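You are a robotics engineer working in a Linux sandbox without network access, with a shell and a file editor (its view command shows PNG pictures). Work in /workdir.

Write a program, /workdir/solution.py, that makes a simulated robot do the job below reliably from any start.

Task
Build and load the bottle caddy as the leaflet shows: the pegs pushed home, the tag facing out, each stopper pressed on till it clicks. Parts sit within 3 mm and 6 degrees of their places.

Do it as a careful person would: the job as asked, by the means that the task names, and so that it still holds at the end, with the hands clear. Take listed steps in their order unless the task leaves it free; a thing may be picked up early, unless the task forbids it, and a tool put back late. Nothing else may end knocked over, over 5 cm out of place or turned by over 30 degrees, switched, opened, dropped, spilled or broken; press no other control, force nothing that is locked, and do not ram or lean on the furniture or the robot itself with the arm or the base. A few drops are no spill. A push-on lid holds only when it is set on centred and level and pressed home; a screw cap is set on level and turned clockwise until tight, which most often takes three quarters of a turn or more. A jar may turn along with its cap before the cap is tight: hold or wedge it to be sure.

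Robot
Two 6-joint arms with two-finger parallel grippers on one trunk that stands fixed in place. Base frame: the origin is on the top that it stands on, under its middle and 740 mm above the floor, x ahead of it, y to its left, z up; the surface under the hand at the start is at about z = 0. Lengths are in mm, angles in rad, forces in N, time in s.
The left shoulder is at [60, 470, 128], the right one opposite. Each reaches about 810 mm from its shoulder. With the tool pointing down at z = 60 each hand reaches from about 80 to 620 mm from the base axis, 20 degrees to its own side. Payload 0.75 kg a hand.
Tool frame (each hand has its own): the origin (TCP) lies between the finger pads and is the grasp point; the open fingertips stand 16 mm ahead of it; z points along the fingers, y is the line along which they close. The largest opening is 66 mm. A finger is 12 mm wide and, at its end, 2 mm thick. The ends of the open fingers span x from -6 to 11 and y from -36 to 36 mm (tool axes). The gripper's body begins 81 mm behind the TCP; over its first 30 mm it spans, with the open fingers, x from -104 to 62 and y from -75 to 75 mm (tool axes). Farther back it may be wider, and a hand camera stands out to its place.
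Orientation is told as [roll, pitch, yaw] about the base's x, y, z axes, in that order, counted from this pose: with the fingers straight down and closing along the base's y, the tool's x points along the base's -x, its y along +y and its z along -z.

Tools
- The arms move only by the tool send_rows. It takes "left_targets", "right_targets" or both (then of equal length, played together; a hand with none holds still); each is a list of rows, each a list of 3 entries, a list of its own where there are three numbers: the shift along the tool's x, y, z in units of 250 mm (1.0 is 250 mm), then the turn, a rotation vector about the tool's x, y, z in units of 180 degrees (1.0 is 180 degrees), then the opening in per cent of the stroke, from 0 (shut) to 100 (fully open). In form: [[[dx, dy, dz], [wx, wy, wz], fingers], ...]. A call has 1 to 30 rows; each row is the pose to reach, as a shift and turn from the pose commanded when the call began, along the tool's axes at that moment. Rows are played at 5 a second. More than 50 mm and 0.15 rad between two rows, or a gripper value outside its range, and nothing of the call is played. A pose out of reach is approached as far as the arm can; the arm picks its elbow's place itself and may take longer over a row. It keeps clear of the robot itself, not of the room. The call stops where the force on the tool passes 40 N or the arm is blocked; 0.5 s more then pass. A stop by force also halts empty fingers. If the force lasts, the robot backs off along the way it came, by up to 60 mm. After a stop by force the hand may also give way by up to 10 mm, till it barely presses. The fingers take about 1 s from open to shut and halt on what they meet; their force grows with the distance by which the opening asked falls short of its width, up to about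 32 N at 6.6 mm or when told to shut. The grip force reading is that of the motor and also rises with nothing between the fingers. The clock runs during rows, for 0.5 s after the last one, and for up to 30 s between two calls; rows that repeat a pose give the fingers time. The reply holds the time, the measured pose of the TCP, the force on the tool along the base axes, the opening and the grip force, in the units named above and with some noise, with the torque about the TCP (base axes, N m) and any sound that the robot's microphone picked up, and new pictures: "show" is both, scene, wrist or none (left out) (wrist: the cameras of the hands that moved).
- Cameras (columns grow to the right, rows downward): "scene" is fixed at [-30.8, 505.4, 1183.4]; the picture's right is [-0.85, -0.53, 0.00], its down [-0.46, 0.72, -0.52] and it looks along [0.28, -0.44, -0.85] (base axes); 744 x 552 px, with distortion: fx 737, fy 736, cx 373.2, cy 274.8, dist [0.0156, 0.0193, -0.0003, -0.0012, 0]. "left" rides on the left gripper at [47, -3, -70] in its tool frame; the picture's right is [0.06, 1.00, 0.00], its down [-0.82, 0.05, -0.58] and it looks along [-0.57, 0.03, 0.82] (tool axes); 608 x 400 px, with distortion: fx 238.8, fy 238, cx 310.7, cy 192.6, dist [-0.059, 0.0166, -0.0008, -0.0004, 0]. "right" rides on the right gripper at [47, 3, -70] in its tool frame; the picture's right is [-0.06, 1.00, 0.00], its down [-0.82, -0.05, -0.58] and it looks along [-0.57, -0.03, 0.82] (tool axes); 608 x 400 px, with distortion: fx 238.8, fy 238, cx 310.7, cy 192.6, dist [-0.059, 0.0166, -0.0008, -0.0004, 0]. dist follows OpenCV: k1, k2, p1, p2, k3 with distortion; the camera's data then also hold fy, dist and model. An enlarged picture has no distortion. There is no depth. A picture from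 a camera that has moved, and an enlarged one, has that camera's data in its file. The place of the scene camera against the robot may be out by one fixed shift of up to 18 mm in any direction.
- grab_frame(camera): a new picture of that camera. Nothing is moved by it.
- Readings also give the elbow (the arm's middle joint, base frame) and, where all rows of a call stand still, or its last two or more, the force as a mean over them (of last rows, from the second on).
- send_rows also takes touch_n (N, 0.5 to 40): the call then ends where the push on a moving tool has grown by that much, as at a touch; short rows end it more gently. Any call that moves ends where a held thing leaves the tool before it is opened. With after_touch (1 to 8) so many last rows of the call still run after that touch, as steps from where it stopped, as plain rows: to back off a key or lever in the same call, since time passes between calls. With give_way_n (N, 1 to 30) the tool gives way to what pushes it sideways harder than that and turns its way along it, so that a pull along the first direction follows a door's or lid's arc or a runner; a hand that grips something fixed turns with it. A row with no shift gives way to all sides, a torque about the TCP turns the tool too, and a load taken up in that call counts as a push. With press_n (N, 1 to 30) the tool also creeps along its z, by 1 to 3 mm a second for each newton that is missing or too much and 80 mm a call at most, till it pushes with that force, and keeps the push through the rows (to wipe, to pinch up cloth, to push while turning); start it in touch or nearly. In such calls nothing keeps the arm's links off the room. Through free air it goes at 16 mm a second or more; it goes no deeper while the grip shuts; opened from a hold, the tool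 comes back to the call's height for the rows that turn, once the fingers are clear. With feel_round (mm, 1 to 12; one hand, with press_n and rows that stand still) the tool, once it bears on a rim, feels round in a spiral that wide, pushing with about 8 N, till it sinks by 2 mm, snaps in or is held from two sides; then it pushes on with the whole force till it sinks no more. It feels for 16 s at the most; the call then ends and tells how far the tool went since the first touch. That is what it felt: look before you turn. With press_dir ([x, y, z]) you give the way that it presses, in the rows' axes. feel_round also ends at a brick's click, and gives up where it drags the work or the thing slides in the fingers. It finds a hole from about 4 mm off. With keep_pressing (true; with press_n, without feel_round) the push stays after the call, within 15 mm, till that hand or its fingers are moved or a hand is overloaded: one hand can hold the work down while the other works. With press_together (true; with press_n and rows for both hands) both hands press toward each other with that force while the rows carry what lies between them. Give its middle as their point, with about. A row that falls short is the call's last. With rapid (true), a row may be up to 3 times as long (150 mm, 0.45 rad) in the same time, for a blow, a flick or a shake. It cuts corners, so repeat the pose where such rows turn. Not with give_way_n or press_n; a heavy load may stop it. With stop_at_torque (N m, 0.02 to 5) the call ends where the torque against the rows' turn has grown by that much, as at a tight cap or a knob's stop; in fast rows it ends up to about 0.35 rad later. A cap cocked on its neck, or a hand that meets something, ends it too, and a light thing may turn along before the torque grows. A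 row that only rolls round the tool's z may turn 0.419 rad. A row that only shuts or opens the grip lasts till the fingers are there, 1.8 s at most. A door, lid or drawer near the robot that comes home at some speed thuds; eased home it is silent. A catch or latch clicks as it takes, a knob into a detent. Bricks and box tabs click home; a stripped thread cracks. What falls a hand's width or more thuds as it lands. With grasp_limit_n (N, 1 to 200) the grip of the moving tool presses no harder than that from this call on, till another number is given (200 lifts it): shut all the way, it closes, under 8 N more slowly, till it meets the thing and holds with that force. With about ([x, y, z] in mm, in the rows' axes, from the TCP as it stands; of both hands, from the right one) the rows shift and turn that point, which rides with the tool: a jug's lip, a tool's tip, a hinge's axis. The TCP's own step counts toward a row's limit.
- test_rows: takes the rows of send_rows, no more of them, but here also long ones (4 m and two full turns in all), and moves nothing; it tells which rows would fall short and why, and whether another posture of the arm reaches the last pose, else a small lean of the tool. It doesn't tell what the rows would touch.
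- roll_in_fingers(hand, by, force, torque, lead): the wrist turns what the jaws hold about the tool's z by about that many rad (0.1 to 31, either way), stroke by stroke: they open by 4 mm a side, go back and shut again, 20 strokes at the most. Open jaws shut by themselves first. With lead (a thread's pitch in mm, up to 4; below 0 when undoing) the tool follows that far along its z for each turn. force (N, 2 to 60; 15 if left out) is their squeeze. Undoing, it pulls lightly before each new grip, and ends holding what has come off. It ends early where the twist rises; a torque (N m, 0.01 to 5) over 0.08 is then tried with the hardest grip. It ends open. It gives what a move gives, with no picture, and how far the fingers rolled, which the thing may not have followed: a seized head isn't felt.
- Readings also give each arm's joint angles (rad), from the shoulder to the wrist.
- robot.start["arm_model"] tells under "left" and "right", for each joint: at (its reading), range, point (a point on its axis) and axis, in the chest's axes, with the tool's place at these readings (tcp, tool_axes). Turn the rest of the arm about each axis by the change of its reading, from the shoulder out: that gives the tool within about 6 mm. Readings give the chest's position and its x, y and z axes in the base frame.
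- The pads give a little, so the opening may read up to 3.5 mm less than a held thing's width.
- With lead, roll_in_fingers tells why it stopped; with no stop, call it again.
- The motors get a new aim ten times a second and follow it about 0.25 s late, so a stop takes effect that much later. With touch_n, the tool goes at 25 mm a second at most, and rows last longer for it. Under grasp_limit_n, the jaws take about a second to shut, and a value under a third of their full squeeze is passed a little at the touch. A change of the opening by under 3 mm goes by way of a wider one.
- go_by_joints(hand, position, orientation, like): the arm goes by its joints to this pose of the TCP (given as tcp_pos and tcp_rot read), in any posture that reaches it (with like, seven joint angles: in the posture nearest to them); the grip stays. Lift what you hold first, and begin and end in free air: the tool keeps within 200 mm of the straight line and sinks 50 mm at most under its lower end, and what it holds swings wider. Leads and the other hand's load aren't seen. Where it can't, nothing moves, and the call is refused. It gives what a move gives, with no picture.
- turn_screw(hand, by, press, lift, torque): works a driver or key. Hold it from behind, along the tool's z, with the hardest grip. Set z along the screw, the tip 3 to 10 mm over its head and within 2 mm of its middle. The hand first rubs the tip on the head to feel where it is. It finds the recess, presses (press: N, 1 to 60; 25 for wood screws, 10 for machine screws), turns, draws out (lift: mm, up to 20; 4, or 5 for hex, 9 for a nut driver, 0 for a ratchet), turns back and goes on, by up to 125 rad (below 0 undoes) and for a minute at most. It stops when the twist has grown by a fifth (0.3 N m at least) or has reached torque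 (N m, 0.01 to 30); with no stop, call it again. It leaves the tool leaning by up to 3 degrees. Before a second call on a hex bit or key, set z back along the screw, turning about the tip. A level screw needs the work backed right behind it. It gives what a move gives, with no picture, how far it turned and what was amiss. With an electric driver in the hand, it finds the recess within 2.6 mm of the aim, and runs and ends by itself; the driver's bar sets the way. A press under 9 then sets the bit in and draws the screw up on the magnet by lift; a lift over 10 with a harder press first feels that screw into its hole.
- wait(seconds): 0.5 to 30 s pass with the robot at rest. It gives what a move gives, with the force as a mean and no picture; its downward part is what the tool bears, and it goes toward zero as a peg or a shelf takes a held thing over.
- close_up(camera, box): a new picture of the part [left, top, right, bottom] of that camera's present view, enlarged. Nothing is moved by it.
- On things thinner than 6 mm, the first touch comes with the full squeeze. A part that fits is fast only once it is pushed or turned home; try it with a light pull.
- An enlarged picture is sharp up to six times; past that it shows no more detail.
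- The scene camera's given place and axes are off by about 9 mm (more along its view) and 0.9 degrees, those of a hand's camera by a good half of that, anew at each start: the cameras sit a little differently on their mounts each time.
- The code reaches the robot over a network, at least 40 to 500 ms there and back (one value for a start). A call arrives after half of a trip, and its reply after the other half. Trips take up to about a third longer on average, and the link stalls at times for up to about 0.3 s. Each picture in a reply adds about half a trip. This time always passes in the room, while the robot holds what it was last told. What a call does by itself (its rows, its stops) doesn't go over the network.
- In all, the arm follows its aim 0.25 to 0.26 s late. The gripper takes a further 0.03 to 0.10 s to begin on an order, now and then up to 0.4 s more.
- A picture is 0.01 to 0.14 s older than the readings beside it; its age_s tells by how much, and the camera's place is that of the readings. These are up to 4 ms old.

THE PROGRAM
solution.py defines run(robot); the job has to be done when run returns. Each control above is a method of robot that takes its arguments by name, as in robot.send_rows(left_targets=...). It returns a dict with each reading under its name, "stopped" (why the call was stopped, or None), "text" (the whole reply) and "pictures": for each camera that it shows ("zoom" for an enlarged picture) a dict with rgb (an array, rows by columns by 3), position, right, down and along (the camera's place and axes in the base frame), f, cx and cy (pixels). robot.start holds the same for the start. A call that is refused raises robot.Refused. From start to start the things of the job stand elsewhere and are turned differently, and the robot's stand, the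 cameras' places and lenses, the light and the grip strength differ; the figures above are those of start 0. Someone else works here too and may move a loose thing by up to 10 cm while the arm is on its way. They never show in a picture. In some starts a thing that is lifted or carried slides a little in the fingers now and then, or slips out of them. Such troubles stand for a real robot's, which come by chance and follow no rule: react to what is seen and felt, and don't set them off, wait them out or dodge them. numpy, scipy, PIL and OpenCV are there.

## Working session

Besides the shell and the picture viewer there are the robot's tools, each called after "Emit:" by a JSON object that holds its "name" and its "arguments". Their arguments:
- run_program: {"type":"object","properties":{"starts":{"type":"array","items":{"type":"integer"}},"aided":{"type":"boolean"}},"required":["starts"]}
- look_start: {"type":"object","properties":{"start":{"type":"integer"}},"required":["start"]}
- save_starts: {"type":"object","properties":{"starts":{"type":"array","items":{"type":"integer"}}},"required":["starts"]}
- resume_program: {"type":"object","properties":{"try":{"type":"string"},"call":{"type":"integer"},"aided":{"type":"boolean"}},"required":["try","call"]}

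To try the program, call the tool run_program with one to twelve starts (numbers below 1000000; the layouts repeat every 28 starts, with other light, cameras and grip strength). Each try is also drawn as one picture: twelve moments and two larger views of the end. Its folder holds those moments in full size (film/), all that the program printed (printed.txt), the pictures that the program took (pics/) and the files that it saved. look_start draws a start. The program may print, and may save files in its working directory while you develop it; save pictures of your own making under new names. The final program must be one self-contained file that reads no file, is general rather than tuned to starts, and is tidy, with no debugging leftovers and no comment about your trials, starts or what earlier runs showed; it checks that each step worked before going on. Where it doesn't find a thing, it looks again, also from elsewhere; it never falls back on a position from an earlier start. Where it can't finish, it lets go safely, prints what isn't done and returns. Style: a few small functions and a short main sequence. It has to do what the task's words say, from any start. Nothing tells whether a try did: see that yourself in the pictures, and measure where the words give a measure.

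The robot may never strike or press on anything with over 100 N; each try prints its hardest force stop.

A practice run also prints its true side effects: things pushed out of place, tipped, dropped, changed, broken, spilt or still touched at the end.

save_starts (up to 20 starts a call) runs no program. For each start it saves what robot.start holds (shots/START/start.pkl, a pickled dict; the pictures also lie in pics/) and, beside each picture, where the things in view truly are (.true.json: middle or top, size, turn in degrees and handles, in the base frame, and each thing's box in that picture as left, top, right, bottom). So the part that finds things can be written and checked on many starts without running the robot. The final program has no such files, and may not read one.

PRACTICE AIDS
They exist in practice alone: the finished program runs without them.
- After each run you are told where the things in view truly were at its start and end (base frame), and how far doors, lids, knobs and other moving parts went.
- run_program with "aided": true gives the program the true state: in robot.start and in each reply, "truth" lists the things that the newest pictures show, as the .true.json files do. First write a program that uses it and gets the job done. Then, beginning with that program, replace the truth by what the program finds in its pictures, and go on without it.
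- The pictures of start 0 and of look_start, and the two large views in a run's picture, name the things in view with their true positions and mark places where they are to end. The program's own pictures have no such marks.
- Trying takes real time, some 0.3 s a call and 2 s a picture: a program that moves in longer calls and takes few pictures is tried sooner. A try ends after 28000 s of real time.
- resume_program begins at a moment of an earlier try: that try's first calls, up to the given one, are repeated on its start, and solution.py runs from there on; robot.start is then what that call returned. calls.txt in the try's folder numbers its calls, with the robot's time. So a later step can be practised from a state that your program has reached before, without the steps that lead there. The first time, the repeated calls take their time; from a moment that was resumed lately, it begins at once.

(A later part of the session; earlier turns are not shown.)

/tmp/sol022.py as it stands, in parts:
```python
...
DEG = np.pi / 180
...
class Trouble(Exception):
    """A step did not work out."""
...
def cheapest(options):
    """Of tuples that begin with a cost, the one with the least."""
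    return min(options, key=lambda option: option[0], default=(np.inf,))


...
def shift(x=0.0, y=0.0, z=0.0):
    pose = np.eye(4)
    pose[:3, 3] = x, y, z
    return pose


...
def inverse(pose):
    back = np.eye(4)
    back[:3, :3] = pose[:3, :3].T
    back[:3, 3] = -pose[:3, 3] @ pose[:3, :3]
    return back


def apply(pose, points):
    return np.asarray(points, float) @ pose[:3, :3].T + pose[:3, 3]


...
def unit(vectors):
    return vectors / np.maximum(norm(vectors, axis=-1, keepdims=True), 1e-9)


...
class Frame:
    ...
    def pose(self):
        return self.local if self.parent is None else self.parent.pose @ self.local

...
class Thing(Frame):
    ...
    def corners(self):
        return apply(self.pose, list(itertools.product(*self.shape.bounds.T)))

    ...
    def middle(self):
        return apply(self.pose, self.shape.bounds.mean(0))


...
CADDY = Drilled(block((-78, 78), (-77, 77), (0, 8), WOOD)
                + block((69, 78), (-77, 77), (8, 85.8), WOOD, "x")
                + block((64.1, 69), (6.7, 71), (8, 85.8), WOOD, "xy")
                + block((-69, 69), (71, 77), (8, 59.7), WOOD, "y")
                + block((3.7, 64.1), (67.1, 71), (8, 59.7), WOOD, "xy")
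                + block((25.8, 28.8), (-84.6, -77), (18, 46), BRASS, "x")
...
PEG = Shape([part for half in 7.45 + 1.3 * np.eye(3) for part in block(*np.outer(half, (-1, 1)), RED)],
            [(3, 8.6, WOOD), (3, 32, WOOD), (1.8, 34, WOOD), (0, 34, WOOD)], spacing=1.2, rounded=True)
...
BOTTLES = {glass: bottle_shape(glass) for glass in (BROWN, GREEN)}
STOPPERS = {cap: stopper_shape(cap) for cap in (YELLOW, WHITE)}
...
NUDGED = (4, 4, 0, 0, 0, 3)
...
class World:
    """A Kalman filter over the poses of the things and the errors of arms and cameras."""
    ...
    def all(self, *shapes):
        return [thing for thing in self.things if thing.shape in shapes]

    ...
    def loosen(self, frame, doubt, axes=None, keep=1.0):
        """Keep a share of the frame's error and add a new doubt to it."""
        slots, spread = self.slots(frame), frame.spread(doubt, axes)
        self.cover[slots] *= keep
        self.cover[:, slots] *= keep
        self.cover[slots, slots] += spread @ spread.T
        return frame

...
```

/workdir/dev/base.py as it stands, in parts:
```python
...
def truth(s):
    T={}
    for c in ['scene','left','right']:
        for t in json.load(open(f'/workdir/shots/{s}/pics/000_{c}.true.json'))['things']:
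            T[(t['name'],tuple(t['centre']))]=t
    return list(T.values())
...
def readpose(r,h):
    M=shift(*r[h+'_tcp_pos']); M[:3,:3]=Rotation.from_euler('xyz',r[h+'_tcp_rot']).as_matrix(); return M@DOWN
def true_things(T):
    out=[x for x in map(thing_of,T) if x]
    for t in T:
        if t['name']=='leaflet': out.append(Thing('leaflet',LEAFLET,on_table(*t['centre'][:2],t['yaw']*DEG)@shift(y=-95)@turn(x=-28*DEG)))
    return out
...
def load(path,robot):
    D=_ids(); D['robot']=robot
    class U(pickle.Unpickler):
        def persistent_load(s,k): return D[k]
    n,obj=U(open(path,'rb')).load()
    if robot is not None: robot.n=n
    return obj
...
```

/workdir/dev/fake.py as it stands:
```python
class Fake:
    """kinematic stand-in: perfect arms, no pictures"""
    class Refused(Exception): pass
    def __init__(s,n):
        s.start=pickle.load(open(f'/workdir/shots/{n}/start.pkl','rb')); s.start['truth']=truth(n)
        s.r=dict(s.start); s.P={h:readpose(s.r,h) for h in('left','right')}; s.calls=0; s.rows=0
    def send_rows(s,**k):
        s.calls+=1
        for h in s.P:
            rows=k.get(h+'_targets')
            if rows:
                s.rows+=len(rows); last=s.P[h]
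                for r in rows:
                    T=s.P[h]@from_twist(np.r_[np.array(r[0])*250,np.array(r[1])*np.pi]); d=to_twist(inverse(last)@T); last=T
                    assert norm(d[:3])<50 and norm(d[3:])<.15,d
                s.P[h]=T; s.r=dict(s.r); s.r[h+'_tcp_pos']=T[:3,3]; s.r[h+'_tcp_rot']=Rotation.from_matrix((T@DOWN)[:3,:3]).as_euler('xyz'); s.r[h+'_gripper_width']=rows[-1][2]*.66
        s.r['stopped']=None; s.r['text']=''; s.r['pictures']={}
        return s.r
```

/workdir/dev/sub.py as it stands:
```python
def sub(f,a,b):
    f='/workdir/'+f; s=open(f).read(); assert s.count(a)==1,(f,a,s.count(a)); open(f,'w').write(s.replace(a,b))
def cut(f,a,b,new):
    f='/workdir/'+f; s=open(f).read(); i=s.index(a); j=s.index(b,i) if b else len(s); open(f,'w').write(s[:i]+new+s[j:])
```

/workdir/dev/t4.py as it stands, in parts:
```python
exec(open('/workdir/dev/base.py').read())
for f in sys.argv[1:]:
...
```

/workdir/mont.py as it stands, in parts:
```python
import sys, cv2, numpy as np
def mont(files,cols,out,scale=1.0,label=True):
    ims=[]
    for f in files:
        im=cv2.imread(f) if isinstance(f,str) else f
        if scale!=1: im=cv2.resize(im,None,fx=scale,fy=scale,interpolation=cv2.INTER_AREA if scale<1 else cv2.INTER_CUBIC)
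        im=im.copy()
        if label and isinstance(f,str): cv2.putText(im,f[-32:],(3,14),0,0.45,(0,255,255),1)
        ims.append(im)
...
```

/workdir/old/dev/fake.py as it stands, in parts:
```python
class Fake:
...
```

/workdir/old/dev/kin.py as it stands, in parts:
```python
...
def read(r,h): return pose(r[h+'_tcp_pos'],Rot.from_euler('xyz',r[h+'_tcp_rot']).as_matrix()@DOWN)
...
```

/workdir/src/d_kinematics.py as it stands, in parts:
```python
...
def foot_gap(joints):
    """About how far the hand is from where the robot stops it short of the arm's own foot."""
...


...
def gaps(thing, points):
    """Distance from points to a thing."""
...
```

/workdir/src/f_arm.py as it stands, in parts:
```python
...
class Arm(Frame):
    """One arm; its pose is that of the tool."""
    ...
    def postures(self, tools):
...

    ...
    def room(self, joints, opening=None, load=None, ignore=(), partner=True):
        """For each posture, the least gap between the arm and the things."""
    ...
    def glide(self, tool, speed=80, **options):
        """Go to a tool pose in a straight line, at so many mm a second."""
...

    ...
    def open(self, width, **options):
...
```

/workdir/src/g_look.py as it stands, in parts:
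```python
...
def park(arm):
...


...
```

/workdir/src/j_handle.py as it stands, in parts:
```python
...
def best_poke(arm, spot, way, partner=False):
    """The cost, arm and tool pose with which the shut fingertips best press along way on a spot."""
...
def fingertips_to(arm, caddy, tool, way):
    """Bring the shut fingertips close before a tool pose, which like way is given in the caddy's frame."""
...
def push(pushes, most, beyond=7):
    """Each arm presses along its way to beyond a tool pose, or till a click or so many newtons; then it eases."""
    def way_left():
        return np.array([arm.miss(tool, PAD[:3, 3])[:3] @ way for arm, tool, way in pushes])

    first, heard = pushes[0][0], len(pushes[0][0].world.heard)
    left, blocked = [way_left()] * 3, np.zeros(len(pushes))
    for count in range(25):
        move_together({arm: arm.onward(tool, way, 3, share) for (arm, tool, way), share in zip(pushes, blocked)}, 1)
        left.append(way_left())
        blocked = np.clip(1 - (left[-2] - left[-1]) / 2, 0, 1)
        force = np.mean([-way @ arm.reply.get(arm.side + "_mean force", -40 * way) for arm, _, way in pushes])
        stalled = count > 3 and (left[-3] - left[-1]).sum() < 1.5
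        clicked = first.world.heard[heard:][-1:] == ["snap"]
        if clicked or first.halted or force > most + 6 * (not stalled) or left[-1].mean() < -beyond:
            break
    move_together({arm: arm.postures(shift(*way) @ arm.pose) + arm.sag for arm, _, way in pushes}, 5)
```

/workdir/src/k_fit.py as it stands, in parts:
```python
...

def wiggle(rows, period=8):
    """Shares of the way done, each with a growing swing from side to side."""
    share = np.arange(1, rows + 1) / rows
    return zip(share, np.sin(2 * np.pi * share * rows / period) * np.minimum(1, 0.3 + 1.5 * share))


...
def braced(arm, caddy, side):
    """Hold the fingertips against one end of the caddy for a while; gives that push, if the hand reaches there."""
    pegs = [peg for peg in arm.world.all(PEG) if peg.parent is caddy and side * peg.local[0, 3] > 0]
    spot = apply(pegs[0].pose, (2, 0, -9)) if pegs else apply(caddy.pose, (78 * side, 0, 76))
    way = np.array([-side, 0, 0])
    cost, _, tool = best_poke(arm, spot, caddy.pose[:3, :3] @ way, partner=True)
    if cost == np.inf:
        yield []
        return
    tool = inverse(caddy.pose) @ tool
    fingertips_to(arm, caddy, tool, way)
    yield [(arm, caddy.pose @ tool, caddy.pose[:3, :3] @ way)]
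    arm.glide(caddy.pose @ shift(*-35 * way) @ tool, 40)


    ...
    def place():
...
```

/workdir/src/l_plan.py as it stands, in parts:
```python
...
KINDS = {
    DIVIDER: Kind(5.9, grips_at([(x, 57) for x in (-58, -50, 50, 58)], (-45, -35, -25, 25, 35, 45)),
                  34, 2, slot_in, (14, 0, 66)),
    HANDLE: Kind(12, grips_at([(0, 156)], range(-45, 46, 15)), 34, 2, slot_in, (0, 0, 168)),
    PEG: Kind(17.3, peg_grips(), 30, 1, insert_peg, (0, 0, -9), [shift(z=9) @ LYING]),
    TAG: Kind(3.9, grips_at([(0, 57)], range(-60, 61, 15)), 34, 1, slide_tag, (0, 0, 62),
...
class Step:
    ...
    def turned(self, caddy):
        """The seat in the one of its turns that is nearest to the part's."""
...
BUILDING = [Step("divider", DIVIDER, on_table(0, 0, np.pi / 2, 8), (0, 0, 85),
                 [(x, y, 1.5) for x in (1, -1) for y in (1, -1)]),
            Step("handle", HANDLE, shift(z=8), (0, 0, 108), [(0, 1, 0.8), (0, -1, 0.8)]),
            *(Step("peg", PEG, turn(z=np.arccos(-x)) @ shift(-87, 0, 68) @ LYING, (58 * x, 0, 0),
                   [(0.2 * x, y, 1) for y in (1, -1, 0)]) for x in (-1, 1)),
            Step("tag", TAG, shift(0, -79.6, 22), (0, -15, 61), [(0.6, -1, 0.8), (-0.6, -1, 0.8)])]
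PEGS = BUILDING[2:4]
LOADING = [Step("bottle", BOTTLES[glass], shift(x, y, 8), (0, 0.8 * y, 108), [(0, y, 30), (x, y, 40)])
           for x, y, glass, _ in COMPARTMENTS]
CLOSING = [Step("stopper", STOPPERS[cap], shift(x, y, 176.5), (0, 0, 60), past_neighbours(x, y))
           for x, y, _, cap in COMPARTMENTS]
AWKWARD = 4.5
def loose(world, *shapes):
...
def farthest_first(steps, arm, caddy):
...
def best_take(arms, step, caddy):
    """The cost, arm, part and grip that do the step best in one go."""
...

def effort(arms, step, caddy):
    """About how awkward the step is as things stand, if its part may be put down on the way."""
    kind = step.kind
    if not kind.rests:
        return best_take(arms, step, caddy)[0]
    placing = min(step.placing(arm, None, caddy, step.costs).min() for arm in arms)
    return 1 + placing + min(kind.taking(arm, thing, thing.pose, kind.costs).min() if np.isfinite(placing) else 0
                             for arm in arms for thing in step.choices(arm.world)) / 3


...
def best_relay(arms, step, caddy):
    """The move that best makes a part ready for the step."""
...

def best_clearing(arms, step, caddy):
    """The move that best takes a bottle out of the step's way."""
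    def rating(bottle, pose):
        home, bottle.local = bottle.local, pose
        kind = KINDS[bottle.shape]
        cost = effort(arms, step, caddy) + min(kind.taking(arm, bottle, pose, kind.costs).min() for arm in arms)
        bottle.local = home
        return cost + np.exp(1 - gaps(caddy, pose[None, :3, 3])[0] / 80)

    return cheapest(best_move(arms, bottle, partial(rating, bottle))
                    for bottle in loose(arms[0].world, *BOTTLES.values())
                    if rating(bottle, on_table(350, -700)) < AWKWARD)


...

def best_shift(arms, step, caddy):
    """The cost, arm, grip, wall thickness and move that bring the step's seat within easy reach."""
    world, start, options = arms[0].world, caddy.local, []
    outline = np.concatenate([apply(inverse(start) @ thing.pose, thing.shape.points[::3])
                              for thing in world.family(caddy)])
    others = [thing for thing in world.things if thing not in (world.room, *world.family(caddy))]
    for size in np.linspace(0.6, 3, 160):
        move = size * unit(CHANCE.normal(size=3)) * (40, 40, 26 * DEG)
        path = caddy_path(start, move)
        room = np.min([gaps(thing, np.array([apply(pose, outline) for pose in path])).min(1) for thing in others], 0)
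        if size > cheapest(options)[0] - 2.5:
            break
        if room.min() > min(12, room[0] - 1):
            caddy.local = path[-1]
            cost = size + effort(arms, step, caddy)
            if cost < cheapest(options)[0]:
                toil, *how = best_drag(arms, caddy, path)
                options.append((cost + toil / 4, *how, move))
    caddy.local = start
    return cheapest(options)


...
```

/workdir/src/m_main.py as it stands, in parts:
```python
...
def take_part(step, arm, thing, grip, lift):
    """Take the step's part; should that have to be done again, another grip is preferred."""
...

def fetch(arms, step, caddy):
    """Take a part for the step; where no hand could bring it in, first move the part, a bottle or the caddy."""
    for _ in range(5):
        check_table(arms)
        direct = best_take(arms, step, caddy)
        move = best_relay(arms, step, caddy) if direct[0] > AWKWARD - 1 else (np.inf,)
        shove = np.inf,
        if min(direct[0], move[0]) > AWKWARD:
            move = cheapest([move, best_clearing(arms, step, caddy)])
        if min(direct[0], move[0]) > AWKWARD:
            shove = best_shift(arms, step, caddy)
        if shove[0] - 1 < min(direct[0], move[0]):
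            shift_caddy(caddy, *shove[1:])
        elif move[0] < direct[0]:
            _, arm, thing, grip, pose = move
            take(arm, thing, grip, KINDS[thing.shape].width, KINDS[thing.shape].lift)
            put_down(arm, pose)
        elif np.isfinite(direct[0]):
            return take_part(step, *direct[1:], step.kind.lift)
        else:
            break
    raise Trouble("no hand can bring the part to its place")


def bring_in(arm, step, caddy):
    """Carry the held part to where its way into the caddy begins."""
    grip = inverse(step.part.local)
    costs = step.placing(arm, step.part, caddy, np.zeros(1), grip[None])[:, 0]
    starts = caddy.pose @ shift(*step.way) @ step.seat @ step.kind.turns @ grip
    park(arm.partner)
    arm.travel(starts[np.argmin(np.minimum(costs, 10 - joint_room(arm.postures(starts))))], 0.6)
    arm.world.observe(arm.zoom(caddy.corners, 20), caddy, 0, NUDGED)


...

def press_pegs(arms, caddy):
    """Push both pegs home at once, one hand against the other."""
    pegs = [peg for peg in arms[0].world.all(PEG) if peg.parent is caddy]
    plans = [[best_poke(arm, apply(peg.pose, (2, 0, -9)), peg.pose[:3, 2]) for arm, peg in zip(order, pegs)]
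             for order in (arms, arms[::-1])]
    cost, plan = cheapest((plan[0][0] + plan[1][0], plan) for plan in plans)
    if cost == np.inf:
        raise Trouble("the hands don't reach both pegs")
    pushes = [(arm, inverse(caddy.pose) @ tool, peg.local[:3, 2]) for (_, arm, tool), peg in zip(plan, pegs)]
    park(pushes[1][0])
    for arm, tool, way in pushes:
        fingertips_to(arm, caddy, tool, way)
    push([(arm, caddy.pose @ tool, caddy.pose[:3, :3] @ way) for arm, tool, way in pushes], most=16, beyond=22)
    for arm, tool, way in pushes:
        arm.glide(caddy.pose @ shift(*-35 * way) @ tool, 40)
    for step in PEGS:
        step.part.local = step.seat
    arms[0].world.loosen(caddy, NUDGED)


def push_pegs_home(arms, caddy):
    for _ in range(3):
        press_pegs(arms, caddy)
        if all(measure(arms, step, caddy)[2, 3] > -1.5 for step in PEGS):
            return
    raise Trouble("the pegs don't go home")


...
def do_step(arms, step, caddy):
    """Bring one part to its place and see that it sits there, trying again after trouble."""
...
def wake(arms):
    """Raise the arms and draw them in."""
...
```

```bash
cd /workdir && cat > dev/t1.py <<'E'
exec(open('/workdir/dev/base.py').read()); exec(open('/workdir/dev/fake.py').read())
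class F(Fake):
    W={'left':0,'right':0}
    def send_rows(s,**k):
        r=Fake.send_rows(s,**k)
        for h in s.P:
            if k.get(h+'_targets') and k[h+'_targets'][-1][2]==0: r[h+'_gripper_width']=s.W[h]
            r[h+'_mean force']=np.zeros(3)
        return r
    def go_by_joints(s,hand,position,**k):
        s.P[hand][:3,3]=position; s.r=dict(s.r); s.r[hand+'_tcp_pos']=position; s.r['stopped']=None; s.r['text']=''; return s.r
class V:
    def __init__(s,a): s.pose=a.camera.pose
    def project(s,p): return p
    def shows(s,p): return np.array([True])
World.observe=lambda *a,**k:True; Arm.zoom=lambda a,*x:V(a)
def check_table(a): pass
_take,_put,_shift,_print=take,put_down,shift_caddy,print
def take(a,t,g,wd,l):
    F.W[a.side]=wd; f=foot_gap(a.postures(t.pose@g))
    if f<15: out.append('f%d'%f)
    _take(a,t,g,wd,l)
def put_down(a,p): out.append(a.side[0]+'>'+a.load.name[-7:].strip()[:3]); _put(a,p)
def shift_caddy(c,a,g,wd,m): out.append('%s[%d %d %d]'%(a.side[0],*(m/[1,1,DEG]))); _shift(c,a,g,wd,m)
def see_seated(*a,**k): pass
def print(x): out.append('<'+x+'>') if '<'+x+'>' not in out else out.append('!')
for s in eval(sys.argv[1]):
    robot=F(s%28); w=World(); L,R=arms=[Arm(robot,'left',w),Arm(robot,'right',w)]; L.partner,R.partner=R,L; out=[]; t0=time.time(); G=np.random.default_rng(s)
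    wake(arms); w.things+=true_things(truth(s%28)); c,=w.all(CADDY)
    for t in G.permutation(w.all(PEG,*BOTTLES.values(),*STOPPERS.values()))[:5*(s>27)]:
        for _ in range(30):
            P=shift(*G.uniform(50,100)*unit(G.normal(size=2)))@t.local; m=P[:3,3]*(1,1,0)+(0,0,10)
            if min(gaps(o,m[None])[0] for o in w.things[1:] if o is not t)>t.shape.bounds[1,0]+18 and 0<m[0]<600 and abs(m[1])<530: t.local=P; break
    w.room.local=shift(max(640,*(t.corners[:,0].max()+50*(t.shape in KINDS) for t in w.things[5:])))
    for st in BUILDING+farthest_first(LOADING,R,c)+farthest_first(CLOSING,R,c):
        st.__init__(st.name,st.shape,st.seat,st.way,st.sides)
    try:
      for st in BUILDING+farthest_first(LOADING,R,c)+farthest_first(CLOSING,R,c):
        if not loose(w,st.shape):
            out.append('?'); st.part=w.place(Thing(st.name,st.shape,st.seat),st.seat,0,c); continue
        do_step(arms,st,c); w.place(st.part,st.turned(c),0,c)
    except Trouble as e: out.append('FAILED %s %s'%(st.name,[t.middle[:2].round() for t in loose(w,st.shape)]))
    _print(s,*out,'%.0fs'%(time.time()-t0),flush=True)
E
(timeout 570 python3 dev/t1.py "[15,1,2,7]+list(range(4,28,2))" > /tmp/p0.txt 2>&1 &  timeout 570 python3 dev/t1.py "[0,3,5,9,11,13,17,19,21,23,25,27]" > /tmp/p1.txt 2>&1; wait); cut -c1-250 /tmp/p0.txt /tmp/p1.txt
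```

```text
15 l[-20 0 9] f13 l>ing 18s
1 <divider: the cross divider doesn't find its grooves> l[-7 -12 -12] l>ing <tag: the tag doesn't find its holder> <bottle: the bottle doesn't go in> ! l>bot f2 r>sto 28s
2 l[-11 16 8] l[10 18 -7] f2 l>ing 44s
7 l[-29 2 -30] f7 l>ing 27s
4 l[-20 23 -6] l>ing l>ing <tag: the tag doesn't find its holder> ! ! 23s
6 l[-9 8 -17] l>ing 19s
8 l>ing 19s
10 l[-31 -12 26] 21s
12 l>ing 16s
14 r[-5 0 22] r[-1 21 -10] r[-17 -1 -32] l>ing l>ing <tag: the tag doesn't find its holder> ! ! ! ! ! ! ! FAILED tag [] 25s
16 l[5 18 -11] l>ing r>bot 23s
18 r>ing <peg: the left camera can't get a view> r>ing <tag: the tag doesn't find its holder> ! ! ! ! ! ! ! FAILED tag [] 13s
20 l[26 63 -8] l>ing r>bot l[-20 7 -5] 49s
22 f5 l>ing 16s
24 l[11 -14 16] l>ing 21s
26 l>ing r>bot <bottle: the bottle doesn't go in> ! l>bot 21s
0 l[-16 11 -8] l>ing 18s
3 l>ing <bottle: the bottle doesn't go in> ! l>bot 17s
5 l[-2 24 -11] l>ing 18s
9 l[-12 19 -7] l>ing r>bot r>bot 30s
11 l[0 0 -15] ? ? 17s
13 <handle: the handle board doesn't find its grooves> l[38 9 30] l>ing r>sto 21s
17 r[-1 -6 -15] l>ing 26s
19 r[-12 2 15] 19s
21 f8 r>sto ? 21s
23 l>ing 18s
25 l>ing l>ing 19s
27 <divider: the cross divider doesn't find its grooves> l[0 12 13] l>ing <bottle: the bottle doesn't go in> ! l>bot r>bot 26s
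```

```bash
cd /workdir && sed -i 's/^def check_table(a): pass/SLACK=SLACK*1e-3; DROOP=DROOP*0\ndef check_table(a): pass/' dev/t1.py && (timeout 575 python3 dev/t1.py "[14,18]+list(range(28,84,2))" > /tmp/p0.txt 2>&1 &  timeout 575 python3 dev/t1.py "range(29,84,2)" > /tmp/p1.txt 2>&1; wait); cut -c1-250 /tmp/p0.txt /tmp/p1.txt
```

```text
14 r[-12 10 12] r[-11 -26 -13] l>ing 22s
18 l>ing 18s
28 l[-15 18 -3] l>ing 20s
30 l>ing 18s
32 l[-11 -6 13] l>ing l>ing 13s
34 l[-5 15 -22] l>ing l[-1 15 12] r>bot 18s
36 l>ing 10s
38 l[-20 0 31] 16s
40 l>ing 14s
42 r[-8 17 11] r[0 -9 -27] l>ing l>ing r[-15 -11 22] 28s
44 l[-4 2 -36] r>bot 13s
46 l>ing 13s
48 l[28 -10 28] l>ing r>bot 16s
50 l[-10 23 28] f5 l>ing 16s
52 l[15 14 11] 11s
54 l>ing r>bot 26s
56 l[-8 18 -8] l>ing 15s
58 l[5 8 -14] f2 l>ing r>sto 24s
60 l[-13 11 13] l>ing l>ing 16s
62 l[15 53 5] l>ing r>bot r>sto 24s
64 l>ing 23s
66 l[-16 -12 23] 23s
68 r[-16 29 -6] l>ing 23s
70 r[-21 -1 17] r[-6 0 -27] l>ing r[-9 8 14] 33s
72 l[28 5 0] f13 l>ing r>bot 21s
74 l>ing l>ing 24s
76 l>ing 17s
78 f5 l>ing 15s
80 l[20 -9 6] l>ing 11s
82 l[-5 -14 -22] l>ing r>bot 23s
29 l[-17 -14 -12] l>ing l[22 -12 -3] f2 r>sto 31s
31 l>ing 17s
33 l[-21 -22 -19] l>ing 21s
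35 l>ing r[-10 8 -32] f13 l>ing 18s
37 l[0 18 -9] l>ing r>bot r>bot 24s
39 l[-10 2 14] l>ing r>bot ? ? 19s
41 l[0 21 8] f3 l>ing r>sto 15s
43 l[-4 7 15] f13 l>ing 13s
45 l[4 29 -3] l>ing 19s
47 r[-9 20 6] l>ing l[-17 4 -12] 18s
49 l>ing <peg: the right camera can't get a view> l>ing r>sto ? 13s
51 l>ing 14s
53 l>ing 13s
55 l[-20 2 9] f11 l>ing 19s
57 l[-2 15 13] l>ing 17s
59 l>ing 16s
61 l[6 25 -10] l>ing 16s
63 l>ing 13s
65 l[-29 6 -31] l>ing l[-11 15 12] r>bot 20s
67 l[6 14 12] l>ing <peg: the hands don't reach both pegs> ! ! ! ! ! ! ! FAILED peg [] 8s
69 l>ing l[61 -4 19] l>ing r>sto 21s
71 l[-17 15 7] l>ing 21s
73 r[3 14 -13] l>ing r[-8 -14 11] 24s
75 r[27 5 2] r[-5 9 14] 19s
77 r>sto ? 15s
79 r[-19 -9 6] r>ing 20s
81 l>ing 14s
83 l[-20 -4 14] l>ing f13 l>ing 19s
```

```bash
cd /workdir && cat > /tmp/e4.py <<'E'
exec(open('dev/sub.py').read())
cut('src/m_main.py','def fetch(','def bring_in','''def make_way(arms, caddy, effort, direct, move=(np.inf,)):
    """Move a thing or the caddy where that costs less than going on directly; tells whether it did."""
    shove = np.inf,
    if min(direct, move[0]) > AWKWARD:
        move = cheapest([move, best_clearing(arms, caddy, effort)])
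    if min(direct, move[0]) > AWKWARD:
        shove = best_shift(arms, caddy, effort)
    if shove[0] - 1 < min(direct, move[0]):
        shift_caddy(caddy, *shove[1:])
    elif move[0] < direct:
        _, arm, thing, grip, pose = move
        take(arm, thing, grip, KINDS[thing.shape].width, KINDS[thing.shape].lift)
        put_down(arm, pose)
    return min(shove[0] - 1, move[0]) < direct


def fetch(arms, step, caddy):
    """Take a part for the step; where no hand could bring it in, first move the part, a bottle or the caddy."""
    for _ in range(5):
        check_table(arms)
        cost, *how = best_take(arms, step, caddy)
        relay = best_relay(arms, step, caddy) if cost > AWKWARD - 1 else (np.inf,)
        if not make_way(arms, caddy, partial(step_effort, arms, step, caddy), cost, relay):
            if cost == np.inf:
                break
            return take_part(step, *how, step.kind.lift)
    raise Trouble("no hand can bring the part to its place")


''')
sub('src/l_plan.py','def effort(arms, step, caddy)','def step_effort(arms, step, caddy)')
sub('src/l_plan.py','''def best_clearing(arms, step, caddy):
    """The move that best takes a bottle out of the step's way."""''','''def best_clearing(arms, caddy, effort):
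    """The move of a bottle that best lessens an effort."""''')
sub('src/l_plan.py','cost = effort(arms, step, caddy) + min','cost = effort() + min')
sub('src/l_plan.py','''def best_shift(arms, step, caddy):
    """The cost, arm, grip, wall thickness and move that bring the step's seat within easy reach."""''','''def best_shift(arms, caddy, effort):
    """The cost, arm, grip, wall thickness and move of the caddy that best lessen an effort."""''')
sub('src/l_plan.py','size + effort(arms, step, caddy)','size + effort()')
cut('src/m_main.py','def press_pegs(','def push_pegs_home','''def best_squeeze(arms, caddy):
    """The cost of pressing on both pegs at once, and each arm's tool pose and way in the caddy's frame."""
    pegs = [step.part for step in PEGS]
    plans = [[best_poke(arm, apply(peg.pose, PEG_HEAD), peg.pose[:3, 2]) for arm, peg in zip(order, pegs)]
             for order in (arms, arms[::-1])]
    cost, plan = cheapest(((plan[0][0] + plan[1][0]) / 3, plan) for plan in plans)
    return cost, [(arm, inverse(caddy.pose) @ tool, peg.local[:3, 2]) for (_, arm, tool), peg in zip(plan, pegs)]


def press_pegs(arms, caddy):
    """Push both pegs home at once, one hand against the other."""
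    cost, pushes = best_squeeze(arms, caddy)
    if cost == np.inf:
        make_way(arms, caddy, lambda: best_squeeze(arms, caddy)[0], cost)
        raise Trouble("the hands didn't reach both pegs")
    park(pushes[1][0])
    for arm, tool, way in pushes:
        fingertips_to(arm, caddy, tool, way)
    push([(arm, caddy.pose @ tool, caddy.pose[:3, :3] @ way) for arm, tool, way in pushes], most=16, beyond=22)
    for arm, tool, way in pushes:
        arm.glide(caddy.pose @ shift(*-35 * way) @ tool, 40)
    for step in PEGS:
        step.part.local = step.seat
    arms[0].world.loosen(caddy, NUDGED)


''')
sub('src/k_fit.py','apply(pegs[0].pose, (2, 0, -9))','apply(pegs[0].pose, PEG_HEAD)')
sub('src/k_fit.py','''def wiggle(''','''PEG_HEAD = 2, 0, -9


def wiggle(''')
sub('src/l_plan.py','insert_peg, (0, 0, -9),','insert_peg, PEG_HEAD,')
E
python3 /tmp/e4.py; python3 dev/t1.py "[67,67+28,67+56]" & python3 dev/t1.py "[65,67,39]"; wait; ./build.sh dev/m_common.py dev/m_all.py
```

```text
67 l[19 -6 7] l>ing r>bot ? ? 17s
65 l[-41 10 -27] l>ing l[20 -2 13] r>bot 19s
95 l[2 10 16] l>ing r>bot ? ? 12s
67 l[11 6 13] l>ing l[-19 -10 7] <peg: the hands didn't reach both pegs> ? ? 14s
123 l>ing ? ? 9s
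39 l[3 1 -16] ? ? 9s
```

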